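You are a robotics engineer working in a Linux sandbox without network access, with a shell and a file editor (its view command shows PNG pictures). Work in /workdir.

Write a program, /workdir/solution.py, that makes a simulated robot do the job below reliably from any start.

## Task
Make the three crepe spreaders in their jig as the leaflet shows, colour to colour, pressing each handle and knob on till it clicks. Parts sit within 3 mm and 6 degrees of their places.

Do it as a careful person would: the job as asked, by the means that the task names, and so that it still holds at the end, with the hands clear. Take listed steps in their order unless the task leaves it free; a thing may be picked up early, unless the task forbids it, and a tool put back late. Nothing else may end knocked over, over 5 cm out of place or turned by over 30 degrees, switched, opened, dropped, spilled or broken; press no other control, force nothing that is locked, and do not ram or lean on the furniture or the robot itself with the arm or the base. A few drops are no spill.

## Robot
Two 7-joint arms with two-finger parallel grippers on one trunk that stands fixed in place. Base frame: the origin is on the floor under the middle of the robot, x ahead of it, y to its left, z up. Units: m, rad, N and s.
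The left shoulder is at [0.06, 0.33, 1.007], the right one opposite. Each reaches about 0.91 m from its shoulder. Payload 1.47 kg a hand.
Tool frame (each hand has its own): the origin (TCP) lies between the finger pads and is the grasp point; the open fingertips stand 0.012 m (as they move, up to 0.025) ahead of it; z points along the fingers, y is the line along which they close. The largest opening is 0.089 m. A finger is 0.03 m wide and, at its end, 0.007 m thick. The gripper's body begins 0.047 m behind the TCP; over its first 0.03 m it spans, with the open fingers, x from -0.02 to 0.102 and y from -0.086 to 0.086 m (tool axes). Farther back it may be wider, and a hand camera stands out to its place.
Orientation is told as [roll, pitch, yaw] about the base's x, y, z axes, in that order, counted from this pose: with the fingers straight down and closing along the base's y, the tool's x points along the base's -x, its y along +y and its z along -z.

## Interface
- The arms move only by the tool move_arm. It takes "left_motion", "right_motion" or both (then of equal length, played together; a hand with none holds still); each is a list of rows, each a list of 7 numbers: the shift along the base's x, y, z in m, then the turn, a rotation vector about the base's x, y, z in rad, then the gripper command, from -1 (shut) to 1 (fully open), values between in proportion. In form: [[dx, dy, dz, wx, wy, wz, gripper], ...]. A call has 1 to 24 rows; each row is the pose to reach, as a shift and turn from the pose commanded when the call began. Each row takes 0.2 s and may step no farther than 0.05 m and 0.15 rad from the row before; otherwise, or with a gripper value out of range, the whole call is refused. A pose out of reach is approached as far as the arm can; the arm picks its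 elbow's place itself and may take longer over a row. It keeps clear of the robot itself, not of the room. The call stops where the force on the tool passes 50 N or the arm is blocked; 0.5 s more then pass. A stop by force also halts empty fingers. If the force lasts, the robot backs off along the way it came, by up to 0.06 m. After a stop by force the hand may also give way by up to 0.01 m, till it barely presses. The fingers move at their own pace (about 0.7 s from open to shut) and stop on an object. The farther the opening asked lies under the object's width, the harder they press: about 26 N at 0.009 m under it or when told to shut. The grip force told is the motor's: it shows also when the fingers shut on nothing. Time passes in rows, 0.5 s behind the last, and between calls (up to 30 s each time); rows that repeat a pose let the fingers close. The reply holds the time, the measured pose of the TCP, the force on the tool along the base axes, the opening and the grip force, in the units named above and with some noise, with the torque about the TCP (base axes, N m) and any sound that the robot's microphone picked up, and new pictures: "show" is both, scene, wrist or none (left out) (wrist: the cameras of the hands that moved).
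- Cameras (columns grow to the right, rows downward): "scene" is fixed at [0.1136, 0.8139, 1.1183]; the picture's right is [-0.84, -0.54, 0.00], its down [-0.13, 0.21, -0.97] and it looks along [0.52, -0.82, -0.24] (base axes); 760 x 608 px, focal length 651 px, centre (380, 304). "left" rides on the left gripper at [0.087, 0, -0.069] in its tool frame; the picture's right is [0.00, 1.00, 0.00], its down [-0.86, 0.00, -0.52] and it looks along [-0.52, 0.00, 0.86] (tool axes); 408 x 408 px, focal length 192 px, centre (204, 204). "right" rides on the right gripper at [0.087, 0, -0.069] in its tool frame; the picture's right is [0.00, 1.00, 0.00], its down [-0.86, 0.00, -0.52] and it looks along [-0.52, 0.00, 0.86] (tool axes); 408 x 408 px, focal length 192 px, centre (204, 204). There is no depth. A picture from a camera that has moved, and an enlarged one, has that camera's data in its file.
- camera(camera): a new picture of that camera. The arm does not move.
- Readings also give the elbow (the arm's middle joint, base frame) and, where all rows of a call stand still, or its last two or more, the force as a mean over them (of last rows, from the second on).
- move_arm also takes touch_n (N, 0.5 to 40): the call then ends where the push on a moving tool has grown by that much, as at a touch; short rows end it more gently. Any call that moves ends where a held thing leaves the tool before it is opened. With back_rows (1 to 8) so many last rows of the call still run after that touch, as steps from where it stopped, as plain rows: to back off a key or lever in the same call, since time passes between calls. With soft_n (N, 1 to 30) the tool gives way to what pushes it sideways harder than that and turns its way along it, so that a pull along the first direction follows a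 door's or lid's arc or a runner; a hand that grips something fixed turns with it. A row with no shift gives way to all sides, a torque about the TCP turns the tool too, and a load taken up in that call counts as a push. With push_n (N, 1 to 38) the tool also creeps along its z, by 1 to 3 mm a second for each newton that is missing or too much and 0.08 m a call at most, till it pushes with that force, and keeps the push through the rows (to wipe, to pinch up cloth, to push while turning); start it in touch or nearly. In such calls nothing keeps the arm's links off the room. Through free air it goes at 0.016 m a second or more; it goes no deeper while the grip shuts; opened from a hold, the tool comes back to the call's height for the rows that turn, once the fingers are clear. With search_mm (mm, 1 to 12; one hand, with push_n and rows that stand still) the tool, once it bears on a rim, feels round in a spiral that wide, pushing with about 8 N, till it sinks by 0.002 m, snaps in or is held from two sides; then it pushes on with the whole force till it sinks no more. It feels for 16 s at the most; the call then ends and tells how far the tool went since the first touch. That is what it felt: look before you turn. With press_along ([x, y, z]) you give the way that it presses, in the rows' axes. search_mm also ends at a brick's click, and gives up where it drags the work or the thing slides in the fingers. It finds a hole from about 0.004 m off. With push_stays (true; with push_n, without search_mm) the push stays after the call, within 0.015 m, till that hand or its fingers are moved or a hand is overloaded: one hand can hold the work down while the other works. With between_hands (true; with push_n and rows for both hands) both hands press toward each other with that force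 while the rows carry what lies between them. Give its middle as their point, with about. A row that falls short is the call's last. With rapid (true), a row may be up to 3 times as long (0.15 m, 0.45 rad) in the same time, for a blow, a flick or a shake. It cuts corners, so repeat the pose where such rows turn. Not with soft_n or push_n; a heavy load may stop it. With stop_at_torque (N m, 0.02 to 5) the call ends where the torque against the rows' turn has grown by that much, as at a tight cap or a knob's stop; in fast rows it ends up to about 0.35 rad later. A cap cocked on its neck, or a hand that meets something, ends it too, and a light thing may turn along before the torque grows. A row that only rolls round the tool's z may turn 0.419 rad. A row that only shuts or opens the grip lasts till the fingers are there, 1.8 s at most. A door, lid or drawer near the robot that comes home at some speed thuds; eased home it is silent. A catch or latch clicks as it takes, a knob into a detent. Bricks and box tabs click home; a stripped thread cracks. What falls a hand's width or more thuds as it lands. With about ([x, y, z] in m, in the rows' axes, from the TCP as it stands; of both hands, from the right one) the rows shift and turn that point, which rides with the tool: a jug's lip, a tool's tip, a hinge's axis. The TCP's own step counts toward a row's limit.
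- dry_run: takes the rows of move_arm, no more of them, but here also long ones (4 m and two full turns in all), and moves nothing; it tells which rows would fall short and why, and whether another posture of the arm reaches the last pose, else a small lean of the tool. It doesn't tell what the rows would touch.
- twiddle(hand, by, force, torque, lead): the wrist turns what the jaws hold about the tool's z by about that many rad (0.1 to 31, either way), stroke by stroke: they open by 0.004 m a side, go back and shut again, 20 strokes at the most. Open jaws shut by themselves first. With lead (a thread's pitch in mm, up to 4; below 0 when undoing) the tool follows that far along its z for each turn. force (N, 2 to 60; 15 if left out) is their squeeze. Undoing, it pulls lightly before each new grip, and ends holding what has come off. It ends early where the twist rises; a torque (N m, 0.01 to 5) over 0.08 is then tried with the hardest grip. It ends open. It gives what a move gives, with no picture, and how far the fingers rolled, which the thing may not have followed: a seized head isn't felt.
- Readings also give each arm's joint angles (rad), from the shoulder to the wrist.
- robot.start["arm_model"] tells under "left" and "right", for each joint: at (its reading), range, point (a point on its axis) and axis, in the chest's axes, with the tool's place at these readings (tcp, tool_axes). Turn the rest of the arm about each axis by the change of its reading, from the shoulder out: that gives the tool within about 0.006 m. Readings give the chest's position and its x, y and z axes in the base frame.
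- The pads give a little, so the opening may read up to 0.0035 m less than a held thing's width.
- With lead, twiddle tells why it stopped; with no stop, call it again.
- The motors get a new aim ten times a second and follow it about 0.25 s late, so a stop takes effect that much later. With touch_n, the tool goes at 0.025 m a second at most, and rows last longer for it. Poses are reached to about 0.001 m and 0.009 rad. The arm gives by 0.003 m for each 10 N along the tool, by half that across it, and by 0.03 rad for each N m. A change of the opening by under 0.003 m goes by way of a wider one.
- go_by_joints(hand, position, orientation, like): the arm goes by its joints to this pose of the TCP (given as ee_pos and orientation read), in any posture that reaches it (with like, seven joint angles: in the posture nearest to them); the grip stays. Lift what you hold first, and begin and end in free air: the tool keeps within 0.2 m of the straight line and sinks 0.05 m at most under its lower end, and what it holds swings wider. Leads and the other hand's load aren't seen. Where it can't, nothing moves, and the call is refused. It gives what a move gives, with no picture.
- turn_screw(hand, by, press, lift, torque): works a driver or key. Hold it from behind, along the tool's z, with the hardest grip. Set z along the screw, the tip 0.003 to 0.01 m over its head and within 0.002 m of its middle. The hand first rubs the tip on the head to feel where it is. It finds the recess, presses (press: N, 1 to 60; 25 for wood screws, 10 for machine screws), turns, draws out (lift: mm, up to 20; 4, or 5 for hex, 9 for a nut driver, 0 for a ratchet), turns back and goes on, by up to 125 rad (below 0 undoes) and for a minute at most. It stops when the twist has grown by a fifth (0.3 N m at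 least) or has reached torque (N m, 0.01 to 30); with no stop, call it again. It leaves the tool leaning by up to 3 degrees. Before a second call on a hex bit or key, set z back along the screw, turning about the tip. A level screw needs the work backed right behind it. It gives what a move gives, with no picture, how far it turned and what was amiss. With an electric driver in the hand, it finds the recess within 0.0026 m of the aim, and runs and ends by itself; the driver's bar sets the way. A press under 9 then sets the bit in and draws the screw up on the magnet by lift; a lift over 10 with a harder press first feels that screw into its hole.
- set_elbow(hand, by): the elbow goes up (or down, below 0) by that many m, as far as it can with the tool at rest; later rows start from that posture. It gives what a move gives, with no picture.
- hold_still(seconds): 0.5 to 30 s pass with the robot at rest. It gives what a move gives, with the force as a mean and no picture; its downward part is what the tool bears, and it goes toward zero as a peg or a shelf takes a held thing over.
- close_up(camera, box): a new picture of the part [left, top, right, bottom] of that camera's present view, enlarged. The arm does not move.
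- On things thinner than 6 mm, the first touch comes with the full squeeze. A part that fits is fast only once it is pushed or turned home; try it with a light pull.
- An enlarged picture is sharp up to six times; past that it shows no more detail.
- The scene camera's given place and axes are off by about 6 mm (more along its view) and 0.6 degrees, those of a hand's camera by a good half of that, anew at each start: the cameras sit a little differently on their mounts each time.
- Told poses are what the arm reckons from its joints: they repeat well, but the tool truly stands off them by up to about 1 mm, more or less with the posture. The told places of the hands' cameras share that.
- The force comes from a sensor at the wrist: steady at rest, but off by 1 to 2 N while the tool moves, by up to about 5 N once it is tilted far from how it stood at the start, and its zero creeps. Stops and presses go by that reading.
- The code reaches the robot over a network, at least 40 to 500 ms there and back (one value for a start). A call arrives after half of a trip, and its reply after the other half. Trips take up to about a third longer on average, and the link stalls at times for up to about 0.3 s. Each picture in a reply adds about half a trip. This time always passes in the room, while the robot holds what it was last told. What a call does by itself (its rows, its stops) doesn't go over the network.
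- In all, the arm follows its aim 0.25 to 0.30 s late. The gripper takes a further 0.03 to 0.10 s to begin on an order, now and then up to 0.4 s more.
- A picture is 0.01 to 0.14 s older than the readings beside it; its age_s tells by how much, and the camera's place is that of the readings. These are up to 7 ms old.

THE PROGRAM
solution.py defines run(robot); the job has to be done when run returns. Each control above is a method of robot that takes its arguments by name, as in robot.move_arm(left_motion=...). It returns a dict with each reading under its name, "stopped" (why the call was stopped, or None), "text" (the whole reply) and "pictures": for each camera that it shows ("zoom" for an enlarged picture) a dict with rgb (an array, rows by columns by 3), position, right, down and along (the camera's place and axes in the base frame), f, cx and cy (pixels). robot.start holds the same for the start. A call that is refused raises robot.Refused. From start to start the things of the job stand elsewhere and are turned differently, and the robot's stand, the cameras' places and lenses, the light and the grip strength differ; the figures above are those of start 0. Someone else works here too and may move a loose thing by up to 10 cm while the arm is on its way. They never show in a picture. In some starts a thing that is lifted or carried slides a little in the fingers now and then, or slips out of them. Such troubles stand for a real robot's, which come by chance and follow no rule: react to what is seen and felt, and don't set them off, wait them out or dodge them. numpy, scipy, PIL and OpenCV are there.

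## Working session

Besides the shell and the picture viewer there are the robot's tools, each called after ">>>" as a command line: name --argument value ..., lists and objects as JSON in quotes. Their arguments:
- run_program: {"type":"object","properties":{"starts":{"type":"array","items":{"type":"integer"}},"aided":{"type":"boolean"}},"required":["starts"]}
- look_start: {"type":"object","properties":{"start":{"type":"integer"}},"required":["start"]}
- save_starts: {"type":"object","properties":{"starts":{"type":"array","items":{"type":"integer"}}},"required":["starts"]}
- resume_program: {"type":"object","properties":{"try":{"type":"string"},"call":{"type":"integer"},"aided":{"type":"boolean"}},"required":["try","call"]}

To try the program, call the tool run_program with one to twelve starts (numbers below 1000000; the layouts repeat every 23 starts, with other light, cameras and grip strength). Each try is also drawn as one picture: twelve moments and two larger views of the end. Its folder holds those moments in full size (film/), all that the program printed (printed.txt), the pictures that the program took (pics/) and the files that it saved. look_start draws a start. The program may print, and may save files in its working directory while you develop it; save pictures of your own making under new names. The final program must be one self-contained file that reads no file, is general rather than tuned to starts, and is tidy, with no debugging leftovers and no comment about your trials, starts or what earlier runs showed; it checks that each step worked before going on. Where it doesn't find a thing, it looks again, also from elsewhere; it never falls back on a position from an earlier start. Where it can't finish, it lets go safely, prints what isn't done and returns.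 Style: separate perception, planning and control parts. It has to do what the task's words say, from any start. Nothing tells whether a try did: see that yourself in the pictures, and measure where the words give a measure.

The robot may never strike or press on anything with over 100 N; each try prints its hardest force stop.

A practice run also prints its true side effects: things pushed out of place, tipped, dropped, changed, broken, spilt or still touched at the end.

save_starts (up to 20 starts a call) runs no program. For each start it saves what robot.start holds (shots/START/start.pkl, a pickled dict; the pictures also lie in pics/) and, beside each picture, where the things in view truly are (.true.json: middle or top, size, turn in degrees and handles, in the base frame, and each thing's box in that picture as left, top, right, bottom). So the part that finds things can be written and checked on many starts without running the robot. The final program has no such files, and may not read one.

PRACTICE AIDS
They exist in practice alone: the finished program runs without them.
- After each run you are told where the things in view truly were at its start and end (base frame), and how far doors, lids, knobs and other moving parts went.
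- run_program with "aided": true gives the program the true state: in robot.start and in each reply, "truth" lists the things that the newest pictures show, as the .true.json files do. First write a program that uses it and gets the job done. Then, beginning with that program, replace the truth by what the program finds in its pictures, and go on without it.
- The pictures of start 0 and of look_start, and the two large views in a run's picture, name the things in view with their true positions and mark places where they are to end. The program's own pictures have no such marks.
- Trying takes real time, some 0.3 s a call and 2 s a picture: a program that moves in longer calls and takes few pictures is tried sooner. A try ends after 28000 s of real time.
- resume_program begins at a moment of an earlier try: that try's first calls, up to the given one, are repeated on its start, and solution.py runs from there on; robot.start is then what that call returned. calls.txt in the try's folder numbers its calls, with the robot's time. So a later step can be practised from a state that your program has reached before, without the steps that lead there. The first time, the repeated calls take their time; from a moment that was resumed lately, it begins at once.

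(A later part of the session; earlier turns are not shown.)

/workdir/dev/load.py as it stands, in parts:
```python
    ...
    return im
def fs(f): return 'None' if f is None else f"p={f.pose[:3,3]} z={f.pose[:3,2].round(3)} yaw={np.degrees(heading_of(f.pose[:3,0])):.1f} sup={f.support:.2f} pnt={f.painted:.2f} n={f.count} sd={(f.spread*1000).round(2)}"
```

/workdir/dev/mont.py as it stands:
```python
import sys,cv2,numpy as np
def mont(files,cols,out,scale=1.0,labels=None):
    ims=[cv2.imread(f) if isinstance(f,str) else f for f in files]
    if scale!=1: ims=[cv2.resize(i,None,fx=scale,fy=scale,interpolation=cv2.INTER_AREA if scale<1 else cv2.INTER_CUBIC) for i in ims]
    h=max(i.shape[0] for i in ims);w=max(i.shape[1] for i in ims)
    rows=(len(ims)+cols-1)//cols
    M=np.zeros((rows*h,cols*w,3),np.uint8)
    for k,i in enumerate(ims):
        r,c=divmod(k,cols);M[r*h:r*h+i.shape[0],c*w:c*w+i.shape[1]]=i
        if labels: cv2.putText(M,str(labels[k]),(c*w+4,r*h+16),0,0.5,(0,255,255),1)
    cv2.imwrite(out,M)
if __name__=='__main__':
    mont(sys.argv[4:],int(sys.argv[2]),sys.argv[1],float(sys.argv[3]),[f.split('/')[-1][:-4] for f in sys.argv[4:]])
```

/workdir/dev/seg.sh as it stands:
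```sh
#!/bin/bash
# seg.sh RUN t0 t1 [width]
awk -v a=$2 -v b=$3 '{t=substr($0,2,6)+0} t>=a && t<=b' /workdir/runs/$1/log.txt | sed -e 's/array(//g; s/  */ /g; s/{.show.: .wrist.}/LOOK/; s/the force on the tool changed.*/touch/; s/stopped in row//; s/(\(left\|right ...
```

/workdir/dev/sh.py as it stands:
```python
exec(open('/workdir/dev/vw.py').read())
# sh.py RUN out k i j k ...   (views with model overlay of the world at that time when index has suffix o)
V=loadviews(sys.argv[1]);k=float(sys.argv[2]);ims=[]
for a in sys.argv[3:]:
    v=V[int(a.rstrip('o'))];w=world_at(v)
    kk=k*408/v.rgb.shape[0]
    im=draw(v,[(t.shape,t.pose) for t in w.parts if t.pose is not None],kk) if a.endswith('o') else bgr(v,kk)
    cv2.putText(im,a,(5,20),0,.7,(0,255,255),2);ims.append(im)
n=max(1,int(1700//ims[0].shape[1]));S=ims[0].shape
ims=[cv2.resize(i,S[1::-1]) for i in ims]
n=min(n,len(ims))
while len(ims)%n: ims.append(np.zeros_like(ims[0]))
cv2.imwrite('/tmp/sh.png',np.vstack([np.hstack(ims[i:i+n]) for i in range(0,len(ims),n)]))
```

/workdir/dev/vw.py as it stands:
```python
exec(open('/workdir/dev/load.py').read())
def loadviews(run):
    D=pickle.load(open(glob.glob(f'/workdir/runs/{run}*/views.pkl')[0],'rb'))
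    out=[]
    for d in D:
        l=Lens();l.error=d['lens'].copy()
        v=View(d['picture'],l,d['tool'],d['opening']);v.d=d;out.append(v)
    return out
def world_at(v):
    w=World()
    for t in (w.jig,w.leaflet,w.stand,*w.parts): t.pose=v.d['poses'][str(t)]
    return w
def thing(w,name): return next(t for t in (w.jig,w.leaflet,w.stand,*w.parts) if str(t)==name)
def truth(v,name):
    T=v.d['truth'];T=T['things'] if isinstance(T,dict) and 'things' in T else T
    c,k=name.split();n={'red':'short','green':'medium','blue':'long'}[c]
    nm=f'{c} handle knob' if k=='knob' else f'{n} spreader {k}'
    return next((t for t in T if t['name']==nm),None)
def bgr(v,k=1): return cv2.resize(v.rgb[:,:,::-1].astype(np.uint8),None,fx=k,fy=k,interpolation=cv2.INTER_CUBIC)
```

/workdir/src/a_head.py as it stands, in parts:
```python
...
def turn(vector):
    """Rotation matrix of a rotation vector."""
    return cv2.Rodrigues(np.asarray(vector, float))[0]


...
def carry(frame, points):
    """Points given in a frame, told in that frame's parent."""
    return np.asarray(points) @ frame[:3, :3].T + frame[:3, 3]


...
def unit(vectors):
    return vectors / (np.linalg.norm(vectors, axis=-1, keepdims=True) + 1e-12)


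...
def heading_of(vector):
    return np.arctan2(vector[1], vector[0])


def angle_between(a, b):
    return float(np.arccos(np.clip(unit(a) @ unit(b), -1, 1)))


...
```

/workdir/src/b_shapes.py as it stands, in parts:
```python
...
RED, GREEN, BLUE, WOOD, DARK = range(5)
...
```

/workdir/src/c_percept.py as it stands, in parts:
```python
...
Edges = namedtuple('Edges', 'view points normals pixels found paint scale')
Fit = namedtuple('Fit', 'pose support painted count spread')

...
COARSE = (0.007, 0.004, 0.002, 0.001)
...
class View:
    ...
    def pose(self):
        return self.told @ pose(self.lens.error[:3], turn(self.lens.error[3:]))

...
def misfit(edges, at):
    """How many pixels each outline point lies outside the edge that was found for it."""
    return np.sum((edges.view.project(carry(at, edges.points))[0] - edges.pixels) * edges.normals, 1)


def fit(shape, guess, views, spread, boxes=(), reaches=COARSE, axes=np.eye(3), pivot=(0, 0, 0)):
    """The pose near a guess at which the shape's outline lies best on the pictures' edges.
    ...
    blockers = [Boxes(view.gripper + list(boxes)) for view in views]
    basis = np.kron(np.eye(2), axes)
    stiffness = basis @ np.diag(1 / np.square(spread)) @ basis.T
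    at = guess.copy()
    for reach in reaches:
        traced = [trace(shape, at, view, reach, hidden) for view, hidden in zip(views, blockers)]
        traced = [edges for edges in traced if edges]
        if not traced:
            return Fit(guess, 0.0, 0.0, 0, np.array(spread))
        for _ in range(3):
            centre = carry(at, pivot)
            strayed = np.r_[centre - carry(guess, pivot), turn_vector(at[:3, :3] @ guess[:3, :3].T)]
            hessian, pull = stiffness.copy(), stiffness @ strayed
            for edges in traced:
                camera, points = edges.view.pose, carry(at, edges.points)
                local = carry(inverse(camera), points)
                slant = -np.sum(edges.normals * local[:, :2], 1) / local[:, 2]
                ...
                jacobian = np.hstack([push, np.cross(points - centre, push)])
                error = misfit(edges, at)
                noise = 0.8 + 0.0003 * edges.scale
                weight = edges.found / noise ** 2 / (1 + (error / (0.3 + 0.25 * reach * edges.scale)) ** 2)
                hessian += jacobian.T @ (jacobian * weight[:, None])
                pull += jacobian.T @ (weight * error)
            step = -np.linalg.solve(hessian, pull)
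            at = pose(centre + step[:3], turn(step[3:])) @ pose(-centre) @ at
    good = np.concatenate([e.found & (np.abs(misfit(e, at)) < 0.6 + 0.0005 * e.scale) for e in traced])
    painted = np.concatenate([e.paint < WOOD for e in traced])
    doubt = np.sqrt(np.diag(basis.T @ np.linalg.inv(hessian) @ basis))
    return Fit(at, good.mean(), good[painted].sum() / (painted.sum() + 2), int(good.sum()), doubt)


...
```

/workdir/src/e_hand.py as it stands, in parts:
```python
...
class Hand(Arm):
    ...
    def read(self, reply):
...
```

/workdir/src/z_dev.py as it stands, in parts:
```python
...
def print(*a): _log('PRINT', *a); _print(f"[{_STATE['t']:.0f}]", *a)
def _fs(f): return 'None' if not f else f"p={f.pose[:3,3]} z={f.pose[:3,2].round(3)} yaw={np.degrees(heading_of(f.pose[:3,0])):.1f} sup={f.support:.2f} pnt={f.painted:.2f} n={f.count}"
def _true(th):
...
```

```bash
cd /workdir; dev/seg.sh 011_start32 434 496 170; echo; dev/seg.sh 011_start33 625 700 170 | head -50
```

```text
[ 436.8] #225 r 9 [ 0. 0. 186.2] p=[0.5719, -0.0788, 1.0599] w=0.037 F=[-0.2, 2.2, 1.2] 
[ 440.8] #226 r J p=[0.4945, -0.4313, 1.06] w=0.037 F=[-0.9, 1.1, -1.1] q=[ 1.86 0.83 -2.25 2.37 0.76 0.89 -0.24] 
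[ 443.9] #227 r 12 [ 0.5 -0.5 -226. ] p=[0.4954, -0.4327, 0.8343] w=0.0459 F=[-1.0, 1.1, -1.0] q=[ 1.28 0.29 -1.24 2.61 1.14 -0.02 -0.49] 
[ 444.8] #228 r 1 [0. 0. 0.] LOOK p=[0.4953, -0.4327, 0.8343] w=0.0459 F=[-0.9, 1.2, -1.0] 
[ 444.8] find_again red knob v[55] p=[ 0.4933 -0.4302 0.7392] z=[ 0.093 -0.081 0.992] yaw=-1.2 sup=1.00 pnt=0.93 n=28 TRUE c=[0.494, -0.43, 0.755] tilt=0 err=[ 0.6 -1.3 -
[ 448.4] #229 r 14 [ -0.6 1. -65.2] {'touch_n': 6} p=[0.495, -0.4311, 0.7687] w=0.0459 F=[-0.8, 1.1, -1.2] q=[ 0.05 0.32 -0.03 2.65 0.72 -0.38 -0.17] 
[ 449.9] #230 r 2 [0. 0. 0.] p=[0.4946, -0.4308, 0.7695] w=0.0257 F=[-1.6, 1.0, 1.9] 
[ 451.5] #231 r 4 [ 0. 0. 40.] p=[0.4946, -0.4314, 0.8093] w=0.0257 F=[-1.1, 0.8, -0.9] 
[ 452.4] #232 r 1 [0. 0. 0.] LOOK p=[0.4945, -0.4315, 0.8089] w=0.0257 F=[-0.9, 1.2, -1.3] 
[ 452.4] find_held red knob v[56] p=[ 0.4928 -0.4305 0.7798] z=[ 0.091 -0.082 0.992] yaw=-1.3 sup=1.00 pnt=0.95 n=37 TRUE c=[0.494, -0.43, 0.794] tilt=1 err=[ 0.1 -1.6 0.
[ 452.4] INSERT
[ 452.4] BRING
[ 458.9] #234 r 24 [ 79.3 400.7 139.9] p=[0.5743, -0.031, 0.9488] w=0.0251 F=[-0.7, 1.3, -0.1] q=[ 1.9 0.96 -1.5 2.01 0.9 0.66 0.22] 
[ 461.0] #235 r 7 [ 27.5 141.7 -0. ] p=[0.6012, 0.1114, 0.9489] w=0.0251 F=[-1.0, 1.2, -0.1] 
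[ 461.9] #236 r 1 [0. 0. 0.] LOOK p=[0.6011, 0.1111, 0.9489] w=0.0251 F=[-0.7, 1.4, -0.1] 
[ 461.9] find_held red knob v[57] p=[0.6023 0.1096 0.9204] z=[ 0.004 -0.003 1. ] yaw=30.1 sup=0.85 pnt=0.81 n=29 TRUE c=[0.601, 0.111, 0.934] tilt=6 err=[ 1.3 -1.5 0.9] (
[ 461.9] find_again red handle v[57, 58] None TRUE c=[0.64, 0.11, 0.831] tilt=0 (0.0s)
[ 465.0] #238 r 9 [ 40.9 0.7 -13.8] {'touch_n': 6} p=[0.642, 0.1114, 0.9348] w=0.0251 F=[-0.6, 1.1, -0.2] 
[ 465.9] #239 r 1 [0. 0. 0.] LOOK p=[0.6431, 0.1117, 0.9349] w=0.0251 F=[-0.7, 1.3, -0.2] 
[ 465.9] find_held red knob v[59] p=[0.6444 0.1103 0.9066] z=[-0.004 -0.005 1. ] yaw=30.2 sup=0.77 pnt=0.73 n=27 TRUE c=[0.643, 0.112, 0.92] tilt=6 err=[ 1.4 -1.8 1.1] (0
[ 465.9] LOWER
[ 482.4] #240 r 3 [0. 0. 0.] {'push_n': 14, 'search_mm': 4} p=[0.6562, 0.1129, 0.858] w=0.0251 F=[-0.3, 1.1, 4.4] 
[ 484.7] #241 r 8 [ 0. 0. -15.] {'touch_n': 18} p=[0.6571, 0.1145, 0.8576] w=0.0251 F=[-2.8, -0.2, 20.3] 
[ 485.6] #242 r 1 [ 0.9 1.6 14.6] p=[0.6563, 0.1146, 0.8578] w=0.0251 F=[-1.2, 0.6, 5.3] 
[ 488.5] #243 r 11 [ 0. 0. -21.7] {'touch_n': 28} p=[0.6582, 0.117, 0.8572] w=0.0251 F=[-3.9, -0.2, 27.9] q=[ 1.43 1.22 -1.15 1.34 0.89 0.67 0.35] 
[ 489.5] #244 r 1 [ 1.9 2.4 21.1] p=[0.6574, 0.1179, 0.8578] w=0.0251 F=[-3.2, 0.6, 5.9] 
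[ 489.5] LOWER -> False
[ 493.8] #245 r 18 [ 0. 0. 89.2] {'touch_n': 15} p=[0.6579, 0.1169, 0.9436] w=0.0251 F=[-0.8, 0.9, -0.2] q=[ 1.43 1.12 -1.23 1.27 0.8 0.84 0.37] 
[ 494.7] #246 r 1 [0. 0. 0.] LOOK p=[0.6579, 0.1169, 0.9429] w=0.0251 F=[-0.7, 1.1, -0.2] 
[ 494.7] find_held red knob v[60] p=[0.6496 0.1149 0.9253] z=[0.948 0.019 0.319] yaw=60.6 sup=0.79 pnt=0.75 n=30 TRUE c=[0.662, 0.117, 0.93] tilt=90 err=[ 1.3 -1.8 -0.1] 
[ 494.7] BRING
[ 494.7] PRINT red knob: it can't be put there as it is held
[ 494.7] RECOVER
[ 494.7] SET_DOWN
[ 494.7] BRING

[ 640.4] #306 l 3 [0. 0. 0.] {'push_n': 14, 'search_mm': 4} p=[0.6392, 0.0808, 0.878] w=0.0264 F=[-1.7, 1.0, 7.5] 
[ 642.8] #307 l 8 [ 0. 0. -15.] {'touch_n': 18} p=[0.6421, 0.0807, 0.8751] w=0.0264 F=[-4.1, 2.1, 24.2] 
[ 643.8] #308 l 1 [ 2.9 -0.1 12.1] p=[0.6419, 0.0802, 0.8775] w=0.0264 F=[-3.8, 1.5, 10.6] 
[ 646.8] #309 l 11 [ 0. 0. -21.7] {'touch_n': 28} p=[0.6456, 0.0802, 0.8731] w=0.0264 F=[-7.7, 2.7, 34.5] q=[-0.44 0.76 0.87 1.68 -0.02 0.74 -1.36] 
[ 647.8] #310 l 1 [ 3.7 0. 17.3] p=[0.646, 0.0807, 0.8755] w=0.0264 F=[-4.9, 1.2, 15.5] 
[ 647.8] LOWER -> False
[ 652.1] #311 l 18 [ 0. 0. 88.8] {'touch_n': 15} p=[0.6459, 0.0805, 0.9558] w=0.0264 F=[-0.3, 0.2, -0.1] q=[-0.5 0.7 0.97 1.58 0.07 0.94 -1.36] 
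[ 653.1] #312 l 1 [0. 0. 0.] LOOK p=[0.6457, 0.0809, 0.9556] w=0.0264 F=[-0.4, 0.2, -0.4] 
[ 653.1] find_held green knob v[76] p=[0.6462 0.0793 0.9301] z=[ 0.004 -0.003 1. ] yaw=57.9 sup=0.74 pnt=0.71 n=32 TRUE c=[0.646, 0.082, 0.932] tilt=53 err=[ 0.3 -2.7 12.
[ 653.1] BRING
[ 655.2] #314 l 3 [-5.7 36.3 8.9] p=[0.64, 0.1168, 0.9643] w=0.0264 F=[-0.4, 0.4, -0.2] 
[ 656.1] #315 l 1 [0. 0. 0.] LOOK p=[0.64, 0.1167, 0.9643] w=0.0264 F=[-0.5, 0.3, -0.6] 
[ 656.1] find_held green knob v[77] p=[0.6409 0.1153 0.9387] z=[ 0.005 -0.003 1. ] yaw=59.7 sup=0.75 pnt=0.71 n=30 TRUE c=[0.641, 0.118, 0.941] tilt=53 err=[-0. -2.8 12.2
[ 656.1] find_again green handle v[77, 78] None TRUE c=[0.641, 0.059, 0.843] tilt=11 (0.1s)
[ 659.5] #317 l 9 [ -0.1 -39.7 -12.6] {'touch_n': 6} p=[0.6396, 0.0777, 0.952] w=0.0264 F=[-0.1, 0.4, -0.2] 
[ 660.5] #318 l 1 [0. 0. 0.] LOOK p=[0.6397, 0.0779, 0.952] w=0.0264 F=[-0.2, 0.7, -0.3] 
[ 660.5] find_held green knob v[79] p=[0.6409 0.0763 0.9265] z=[0.001 0.003 1. ] yaw=60.2 sup=0.66 pnt=0.63 n=27 TRUE c=[0.64, 0.079, 0.928] tilt=53 err=[ 0.9 -2.7 13. ] 
[ 660.5] LOWER
[ 681.7] #319 l 3 [0. 0. 0.] {'push_n': 14, 'search_mm': 5} p=[0.6353, 0.077, 0.8716] w=0.0264 F=[0.1, 0.3, -0.2] 
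[ 684.1] #320 l 8 [ 0. 0. -15.] {'touch_n': 18} p=[0.6382, 0.0771, 0.8681] w=0.0264 F=[-2.5, 1.0, 15.6] 
[ 685.0] #321 l 1 [ 2.9 0.1 11.5] p=[0.6387, 0.0773, 0.8711] w=0.0264 F=[-1.4, 0.3, 3.4] 
[ 688.0] #322 l 11 [ 0. 0. -21.7] {'touch_n': 28} p=[0.6423, 0.0757, 0.8667] w=0.0264 F=[-5.9, 0.8, 26.0] q=[-0.34 0.69 0.78 1.71 -0.06 0.7 -1.24] 
[ 688.9] #323 l 1 [ 3.6 -1.6 17.3] p=[0.642, 0.0756, 0.8705] w=0.0264 F=[-3.9, 0.6, 9.6] 
[ 688.9] LOWER -> False
[ 694.2] #324 l 19 [ 0. 0. 93.] {'touch_n': 15} p=[0.6426, 0.0753, 0.956] w=0.0264 F=[-0.1, 0.2, -0.2] q=[-0.4 0.61 0.87 1.59 0.02 0.93 -1.25] 
[ 695.2] #325 l 1 [0. 0. 0.] LOOK p=[0.6426, 0.0753, 0.956] w=0.0264 F=[-0.2, 0.2, -0.3] 
[ 695.2] find_held green knob v[80] p=[0.6435 0.0774 0.9305] z=[-0.005 -0.131 0.991] yaw=60.9 sup=0.71 pnt=0.67 n=29 TRUE c=[0.643, 0.079, 0.933] tilt=60 err=[ 0.4 -3.5 1
[ 695.2] BRING
[ 697.1] #327 l 3 [-2.6 41.5 8.6] p=[0.6394, 0.1169, 0.9653] w=0.0264 F=[0.0, 0.5, -0.3] 
[ 698.2] #328 l 1 [0. 0. 0.] LOOK p=[0.6394, 0.1167, 0.9652] w=0.0264 F=[-0.1, 0.3, 0.1] 
[ 698.2] find_held green knob v[81] p=[0.6401 0.1153 0.9394] z=[0.005 0.001 1. ] yaw=59.7 sup=0.73 pnt=0.70 n=30 TRUE c=[0.64, 0.118, 0.942] tilt=53 err=[ 0.2 -2.6 11.9] 
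[ 698.2] find_again green handle v[81, 82] None TRUE c=[0.641, 0.057, 0.843] tilt=12 (0.1s)
```

```bash
cd /workdir; cat dev/kp.py | head -60; cat dev/pl1.py; python3 dev/sh.py 012_start33 0.68 1 3 5 7 9 11
```

```text
exec(open('/workdir/dev/vw.py').read())
V=loadviews('012_start33')[1::2]
planes=[]
for i,v in enumerate(V):
    g=v.rgb[...,1]/(v.rgb.sum(-1)+1);m=(cv2.GaussianBlur(g,(0,0),.8)>0.42)|(v.rgb.min(-1)>170)
    big=cv2.resize(m.astype(np.float32),None,fx=4,fy=4)>0.5
    n,lab,st,_=cv2.connectedComponentsWithStats(big.astype(np.uint8));k=1+st[1:,4].argmax()
    P=(np.argwhere(lab==k)[:,::-1]+.5)/4-.5;H=cv2.convexHull(P.astype(np.float32))[:,0]
    for a in np.arange(0,6.28,.04):
        nn=np.array([np.cos(a),np.sin(a)]);p=H[(H@nn).argmax()]+nn*.125
        r1,r2=v.rays(np.array([p,p+np.array([-nn[1],nn[0]])*5]));N=unit(np.cross(r1,r2))
        if N@(v.rays(p+nn*5))<0:N=-N
        planes.append((i,*N,N@v.pose[:3,3]))
planes=np.array(planes);I=planes[:,0].astype(int);N=planes[:,1:4];D=planes[:,4]
def prof(x): return np.column_stack([np.r_[0,x[:5],.029],x[5:12]])
def res(x):
    P=prof(x);a=np.array([np.cos(x[12])*np.cos(x[13]),np.sin(x[12])*np.cos(x[13]),np.sin(x[13])])
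    c=x[14:17]+x[17:].reshape(-1,3)[I];na=N@a
    h=(na[:,None]*(P[:,0]-.0145)+np.sqrt(1-na**2)[:,None]*P[:,1]).max(1)
    return np.r_[((N*c).sum(1)+h-D)*1000,x[17:]*1000*.3,(x[14:17]-(.379,-.105,.753))*1000]
best=None
for yaw in np.arange(0,6.28,.8):
    x0=np.r_[.0036,.011,.019,.0245,.0278,.0095,.0117,.013,.0128,.0105,.006,.001,yaw,0,.379,-.105,.753,np.zeros(18)]
    r=least_squares(res,x0,x_scale=.001,loss='soft_l1',f_scale=.1)
    if best is None or r.cost<best.cost:best=r
x=best.x;print(prof(x)*1000,x[12:17],x[17:].reshape(-1,3)*1000,np.std(res(x)[:len(I)]))
import sys
__name__='x'
exec(open('/workdir/dev/lay.py').read())
JY={0:-.074,1:-.074,2:-.025,3:.077,4:.026,5:.08,6:-.074,7:.026,8:.075,9:.026,10:.075,11:.026,12:.127,13:.08,14:.026,15:-.074,16:-.074,17:.125,18:.026,19:.026,20:-.074,21:.077,22:.026}
def ht(R):
    f=np.cross(Z,R[:3,1]);return np.round([heading_of(f),np.arctan2(R[:3,2]@unit(f),-R[2,2])],2)
for n in map(int,sys.argv[1:]):
    s=pickle.load(open(f'/workdir/shots/{n}/start.pkl','rb'));w=world_of(n)
    w.jig.pose=pose((.64,JY[n],TABLE));w.leaflet.pose=pose((.792,JY[n]+.366,TABLE))
    arms=[Arm(s,a) for a in('left','right')]
    for a in arms: a.set_home(w); a.tool,a.joints=a.home,a.home_joints
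    P=Planner(w,arms)
    for part in w.parts:
        t=time.time();goal=w.seat(part)
        p=P.pick(part,[goal])
        if p is None: print(n,part,'NO PLAN',part.pose[:3,3],round(time.time()-t,1))
        else:
            tool=part.pose@p.grip;q=p.arm.easiest(tool[None])[0][0]
            pl=P.place(p.arm,part,inverse(p.grip),[goal],shifted(tool,Z*LIFT),q)
            print(n,part,p.arm.side,'pick',ht(tool),'tcp',p.grip[:3,3],'open',round(p.opening-part.width,3),'place',pl and ht(pl.goal@pl.spin@p.grip),'q',q.round(1),p.approach.joints.round(1),round(time.time()-t,1))
        part.pose=goal
```

View /tmp/sh.png

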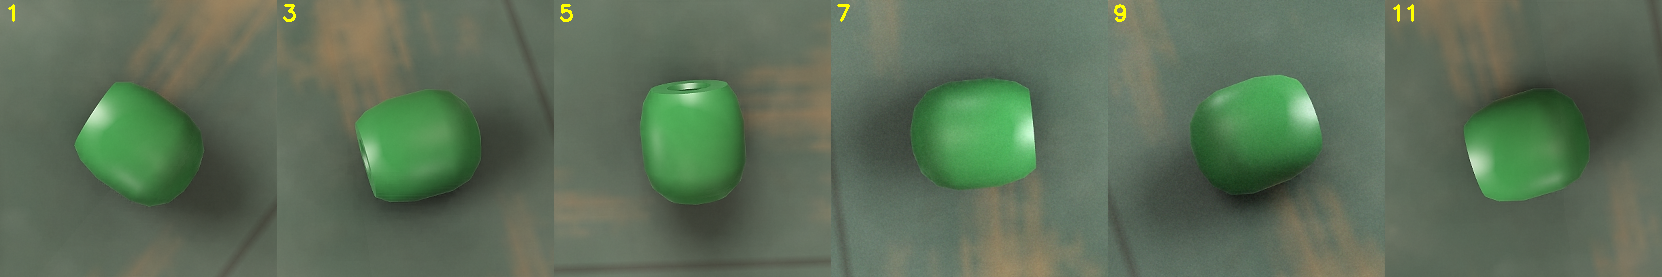

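```bash
cd /workdir; cp -r src /tmp/src_before_recovery; python3 - <<'E'
p='src/c_percept.py';s=open(p).read()
s=s.replace("Fit = namedtuple('Fit', 'pose support painted count spread')","Fit = namedtuple('Fit', 'pose support painted count error')")
s=s.replace("            return Fit(guess, 0.0, 0.0, 0, np.array(spread))","            return Fit(guess, 0.0, 0.0, 0, 1.0)")
s=s.replace("""    good = np.concatenate([e.found & (np.abs(misfit(e, at)) < 0.6 + 0.0005 * e.scale) for e in traced])
    painted = np.concatenate([e.paint < WOOD for e in traced])
    doubt = np.sqrt(np.diag(basis.T @ np.linalg.inv(hessian) @ basis))
    return Fit(at, good.mean(), good[painted].sum() / (painted.sum() + 2), int(good.sum()), doubt)
""","""    off = np.concatenate([np.where(e.found, np.abs(misfit(e, at)) / (0.6 + 0.0005 * e.scale), 1) for e in traced])
    good, painted = off < 1, np.concatenate([e.paint < WOOD for e in traced])
    return Fit(at, good.mean(), good[painted].sum() / (painted.sum() + 2), int(good.sum()), np.minimum(off, 1).mean())
""")
open(p,'w').write(s)
p='dev/load.py';s=open(p).read()
s=s.replace(" sd={(f.spread*1000).round(2)}"," e={f.error:.3f}");open(p,'w').write(s)
p='src/z_dev.py';s=open(p).read()
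s=s.replace("n={f.count}\"","n={f.count} e={f.error:.2f}\"");open(p,'w').write(s)
E
cat > /tmp/k1.py <<'E'
exec(open('/workdir/dev/vw.py').read())
V=loadviews('012_start33')
w=world_at(V[0]);k=w.knobs[GREEN]
DIRS=unit(np.array([d for d in product((-1,0,1),repeat=3) if any(d)],float))
def rot(a): return turn(Z*heading_of(a))@turn(Y*angle_between(Z,a))
c=np.array([.379,-.105,.753])+[.002,-.002,.001]
for ids in ([1],[3],[5],[7],[9],[11],[1,3],[5,7],[9,11],[1,9],[0],[0,2]):
    vs=[V[i] for i in ids];t=time.time()
    F=[fit(k.shape,pose(c,rot(a))@pose(-k.middle),vs,(.004,.004,.004,.4,.4,.4),(),COARSE[1:],pivot=k.middle) for a in DIRS]
    F.sort(key=lambda f:f.error)
    o=next(f for f in F if angle_between(f.pose[:3,2],F[0].pose[:3,2])>.5)
    print(ids,fs(F[0]),carry(F[0].pose,k.middle),'|',o.pose[:3,2].round(2),round(o.error,3),round(o.support,2),round(time.time()-t,1))
E
export OMP_NUM_THREADS=1 OPENBLAS_NUM_THREADS=1; python3 /tmp/k1.py
```

```text
[1] p=[ 0.3932 -0.1034  0.7533] z=[-0.999 -0.046 -0.003] yaw=91.8 sup=1.00 pnt=0.99 n=160 e=0.063 [ 0.3787 -0.1041  0.7533] | [-0.78 -0.04 -0.63] 0.396 0.83 0.7
[3] p=[ 0.3931 -0.1038  0.7525] z=[-0.999 -0.033  0.006] yaw=-90.9 sup=1.00 pnt=0.99 n=160 e=0.067 [ 0.3786 -0.1042  0.7526] | [0.89 0.23 0.39] 0.409 0.88 0.7
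[5] p=[ 0.3934 -0.1034  0.7531] z=[-0.999 -0.047  0.006] yaw=97.2 sup=0.99 pnt=0.98 n=158 e=0.105 [ 0.379  -0.1041  0.7532] | [ 0.77  0.06 -0.63] 0.317 0.94 0.7
[7] p=[ 0.3936 -0.1029  0.753 ] z=[-0.999 -0.04  -0.002] yaw=-86.8 sup=0.99 pnt=0.98 n=158 e=0.087 [ 0.3791 -0.1035  0.7529] | [ 0.85 -0.08 -0.52] 0.371 0.83 0.7
[9] p=[ 0.3939 -0.1028  0.7526] z=[-0.999 -0.046 -0.006] yaw=-83.4 sup=0.93 pnt=0.92 n=149 e=0.166 [ 0.3794 -0.1034  0.7525] | [-0.86  0.21 -0.46] 0.318 0.95 0.7
[11] p=[ 0.3933 -0.1033  0.7517] z=[-0.998 -0.055  0.01 ] yaw=96.0 sup=0.99 pnt=0.98 n=159 e=0.083 [ 0.3788 -0.1041  0.7518] | [ 0.92  0.14 -0.37] 0.341 0.85 0.7
[1, 3] p=[ 0.3932 -0.1036  0.7527] z=[-0.999 -0.038  0.007] yaw=-90.3 sup=0.99 pnt=0.99 n=318 e=0.086 [ 0.3787 -0.1041  0.7528] | [0.99 0.06 0.11] 0.457 0.78 1.3
[5, 7] p=[ 0.3933 -0.1034  0.7511] z=[-0.999 -0.036  0.034] yaw=108.2 sup=0.99 pnt=0.99 n=318 e=0.212 [ 0.3788 -0.1039  0.7516] | [0.99 0.05 0.12] 0.404 0.82 1.3
[9, 11] p=[ 0.3934 -0.1044  0.7559] z=[-0.998 -0.032 -0.059] yaw=-76.5 sup=0.96 pnt=0.96 n=308 e=0.246 [ 0.3789 -0.1049  0.7551] | [ 0.97  0.13 -0.22] 0.462 0.8 1.3
[1, 9] p=[ 0.3935 -0.1035  0.7543] z=[-0.998 -0.045 -0.037] yaw=75.0 sup=0.97 pnt=0.97 n=311 e=0.221 [ 0.379  -0.1041  0.7538] | [1.   0.05 0.07] 0.508 0.7 1.3
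[0] p=[ 0.3933 -0.1034  0.7546] z=[-0.998 -0.048 -0.04 ] yaw=-74.8 sup=0.94 pnt=0.88 n=29 e=0.273 [ 0.3788 -0.1041  0.754 ] | [0.68 0.04 0.74] 0.292 0.97 0.3
[0, 2] p=[ 0.3932 -0.1036  0.753 ] z=[-1.    -0.028 -0.003] yaw=-79.9 sup=0.98 pnt=0.95 n=61 e=0.259 [ 0.3787 -0.104   0.7529] | [0.98 0.06 0.2 ] 0.375 0.92 0.6
```

```bash
cd /workdir; python3 dev/sh.py 011_start32 1.0 61 62 63 64; cp /tmp/sh.png /tmp/a.png; python3 dev/sh.py 011_start31 1.0 58 59 60 61; python3 -c "
import cv2,numpy as np
cv2.imwrite('/tmp/sh.png',np.vstack([cv2.imread('/tmp/a.png'),cv2.imread('/tmp/sh.png')]))"; grep -n "find_anyhow" runs/011_start32/log.txt | head -8 | cut -c1-200;  grep -n "find_anyhow" runs/011_start31/log.txt | head -4 | cut -c1-200
```

```text
70:[ 119.7]  find_anyhow red knob v[11] None TRUE c=[0.494, -0.43, 0.755] tilt=0 (1.3s)
75:[ 128.6]  find_anyhow red knob v[12] p=[ 0.4938 -0.4289  0.7406] z=[0.027 0.017 0.999] yaw=-1.2 sup=1.00 pnt=0.90 n=18 TRUE c=[0.494, -0.43, 0.755] tilt=0 err=[0.2 1.3 0.1] (1.7s)
80:[ 139.7]  find_anyhow red knob v[13] None TRUE c=[0.494, -0.43, 0.755] tilt=0 (0.9s)
85:[ 148.8]  find_anyhow red knob v[14] p=[ 0.4937 -0.4295  0.7397] z=[ 0.023 -0.093  0.995] yaw=3.5 sup=1.00 pnt=0.91 n=21 TRUE c=[0.494, -0.43, 0.755] tilt=0 err=[-0.  -0.9 -0.8] (0.3s)
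90:[ 156.3]  find_anyhow red knob v[15] None TRUE c=[0.494, -0.43, 0.755] tilt=0 (0.2s)
95:[ 163.4]  find_anyhow red knob v[16] None TRUE c=[0.494, -0.43, 0.755] tilt=0 (0.2s)
100:[ 170.0]  find_anyhow red knob v[17] None TRUE c=[0.494, -0.43, 0.755] tilt=0 (0.2s)
105:[ 179.4]  find_anyhow red knob v[18] None TRUE c=[0.494, -0.43, 0.755] tilt=0 (0.0s)
340:[ 474.1]  find_anyhow blue knob v[58] p=[0.5776 0.0271 0.7592] z=[ 0.607 -0.792  0.061] yaw=-60.2 sup=0.85 pnt=0.77 n=17 TRUE c=[0.587, 0.016, 0.765] tilt=89 err=[-0.6 -0.4 -4.9] (0.1s)
345:[ 482.3]  find_anyhow blue knob v[59, 58] p=[0.5766 0.0274 0.7639] z=[ 0.653 -0.753  0.079] yaw=-110.3 sup=0.83 pnt=0.80 n=39 TRUE c=[0.587, 0.016, 0.765] tilt=89 err=[-0.9  0.5  0. ] (0.3s)
355:[ 490.7]  find_anyhow blue knob v[60] p=[0.5949 0.0074 0.7604] z=[-0.692  0.709  0.134] yaw=113.2 sup=0.95 pnt=0.86 n=19 TRUE c=[0.587, 0.016, 0.765] tilt=89 err=[-2.2  1.7 -2.7] (0.2s)
360:[ 500.3]  find_anyhow blue knob v[61, 60] p=[0.5791 0.0218 0.7525] z=[ 0.419 -0.343  0.841] yaw=2.4 sup=0.77 pnt=0.74 n=34 TRUE c=[0.587, 0.016, 0.765] tilt=89 err=[-1.8  0.8 -0.3] (0.5s)
```

View /tmp/sh.png

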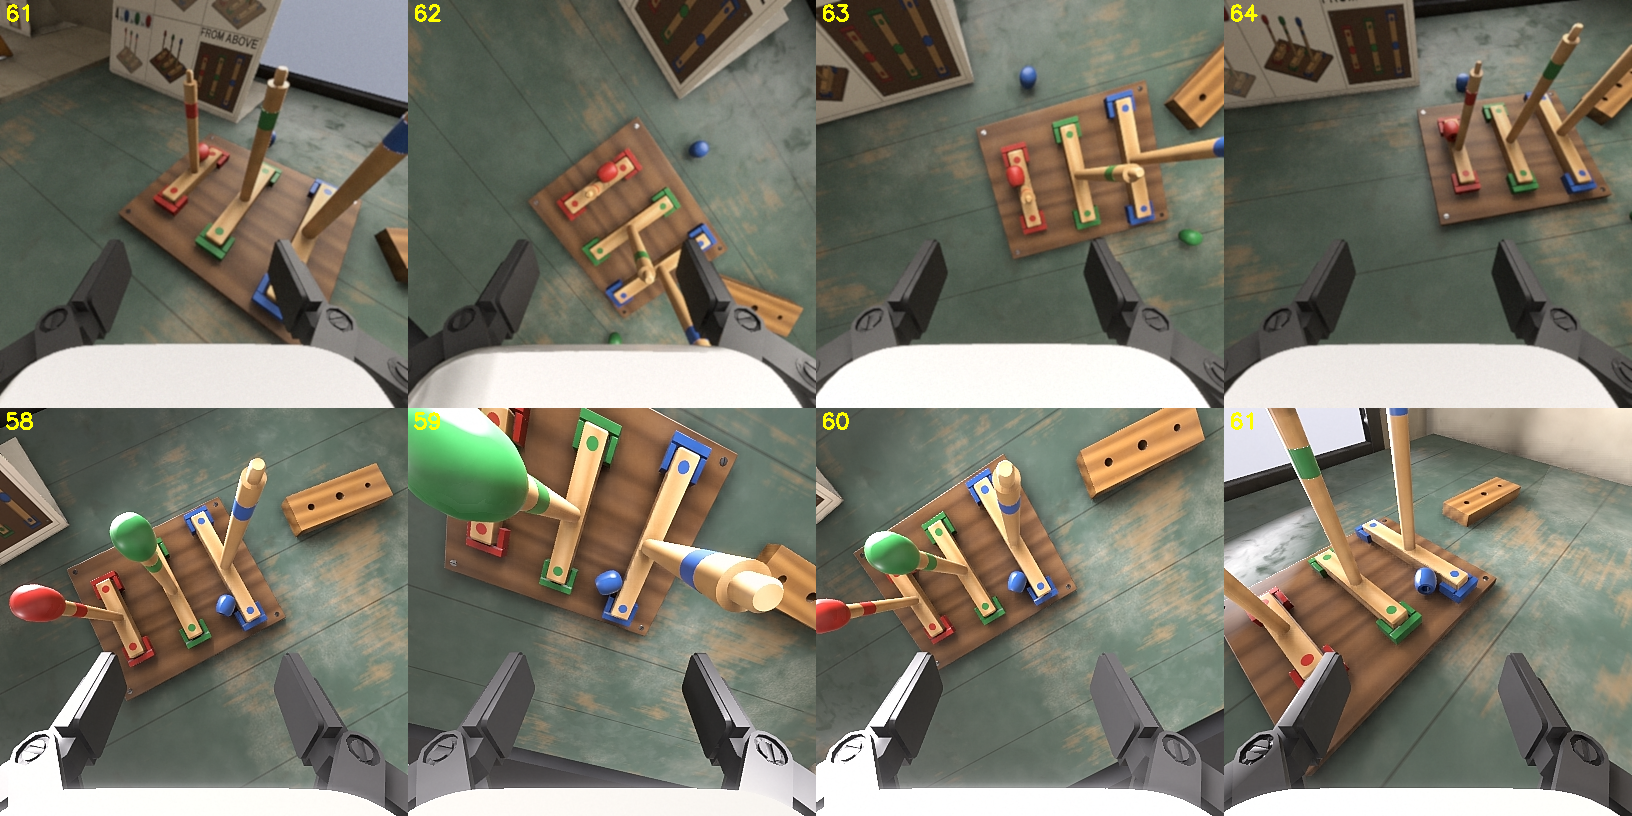

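```bash
cd /workdir; python3 dev/sh.py 011_start32 0.8 2 11 12 13 14 15 16 17 18 19; dev/seg.sh 011_start32 95 200 150 | grep -v "#" | head -30
```

```text
[ 99.3] calibrate [7, 8, 9, 10, 1] [ 1.5972 -1.4632 -3.581 3.6193 -1.0592 2.505 ] [0.6403 0.0242 0.74 ] -0.0017
[ 99.3] leaflet ([0.834, 0.496, 0.74 ]), 0.005)
[ 99.3] find_again red handle v[1, 2, 3, 4, 5, 6, 7, 8, 9, 10] p=[ 0.7573 -0.2622 0.7621] z=[-0.001 0.006 1. ] yaw=-11.7 sup=0.77 pnt=0.67 n=66 TRUE c
[ 99.3] find_again green handle v[1, 2, 3, 4, 5, 6, 7, 8, 9, 10] p=[ 0.7023 -0.177 0.7624] z=[-0.003 -0. 1. ] yaw=-0.8 sup=0.63 pnt=0.78 n=284 TRUE c=
[ 99.3] find_again blue handle v[1, 2, 3, 4, 5, 6, 7, 8, 9, 10] p=[ 0.7308 -0.2192 0.762 ] z=[-0.007 0. 1. ] yaw=-5.7 sup=0.80 pnt=0.86 n=90 TRUE c=[0
[ 99.3] find_again red bar v[1, 2, 3, 4, 5, 6, 7, 8, 9, 10] p=[0.7357 0.3489 0.7598] z=[-0. 0.001 1. ] yaw=-84.9 sup=0.78 pnt=0.69 n=303 TRUE c=[0.734
[ 99.3] find_upright green bar v[1, 2, 3, 4, 5, 6, 7, 8, 9, 10] p=[0.4257 0.0755 0.7588] z=[-0. 0. 1.] yaw=35.8 sup=0.79 pnt=0.80 n=709 TRUE c=[0.425,
[ 99.3] find_again blue bar v[1, 2, 3, 4, 5, 6, 7, 8, 9, 10] p=[0.5878 0.2952 0.7599] z=[-0. 0. 1.] yaw=-8.9 sup=0.88 pnt=0.69 n=579 TRUE c=[0.587, 0.
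[ 99.3] find_upright red knob v[1, 2, 3, 4, 5, 6, 7, 8, 9, 10] None TRUE c=[0.494, -0.43, 0.755] tilt=0 (7.0s)
[ 99.3] find_again green knob v[1, 2, 3, 4, 5, 6, 7, 8, 9, 10] p=[ 0.4895 -0.1382 0.7398] z=[-0. -0. 1.] yaw=2.4 sup=0.81 pnt=0.80 n=135 TRUE c=[0.489
[ 99.3] find_again blue knob v[1, 2, 3, 4, 5, 6, 7, 8, 9, 10] p=[0.7997 0.0607 0.7398] z=[0. 0. 1.] yaw=9.9 sup=0.95 pnt=0.94 n=204 TRUE c=[0.799, 0.0
[ 99.3] FIND red knob
[ 119.7] find_anyhow red knob v[11] None TRUE c=[0.494, -0.43, 0.755] tilt=0 (1.3s)
[ 128.6] find_anyhow red knob v[12] p=[ 0.4938 -0.4289 0.7406] z=[0.027 0.017 0.999] yaw=-1.2 sup=1.00 pnt=0.90 n=18 TRUE c=[0.494, -0.43, 0.755] tilt
[ 139.7] find_anyhow red knob v[13] None TRUE c=[0.494, -0.43, 0.755] tilt=0 (0.9s)
[ 148.8] find_anyhow red knob v[14] p=[ 0.4937 -0.4295 0.7397] z=[ 0.023 -0.093 0.995] yaw=3.5 sup=1.00 pnt=0.91 n=21 TRUE c=[0.494, -0.43, 0.755] til
[ 156.3] find_anyhow red knob v[15] None TRUE c=[0.494, -0.43, 0.755] tilt=0 (0.2s)
[ 163.4] find_anyhow red knob v[16] None TRUE c=[0.494, -0.43, 0.755] tilt=0 (0.2s)
[ 170.0] find_anyhow red knob v[17] None TRUE c=[0.494, -0.43, 0.755] tilt=0 (0.2s)
[ 179.4] find_anyhow red knob v[18] None TRUE c=[0.494, -0.43, 0.755] tilt=0 (0.0s)
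[ 187.5] find_anyhow red knob v[19] p=[1.7199 0.1651 0.7542] z=[-0.685 -0.727 0.05 ] yaw=-127.7 sup=0.67 pnt=0.60 n=12 TRUE c=[0.494, -0.43, 0.755] ti
[ 196.9] find_anyhow red knob v[20] p=[ 0.493 -0.4219 0.7492] z=[0.089 0.035 0.995] yaw=-7.4 sup=1.00 pnt=0.92 n=22 TRUE c=[0.494, -0.43, 0.755] tilt=
```

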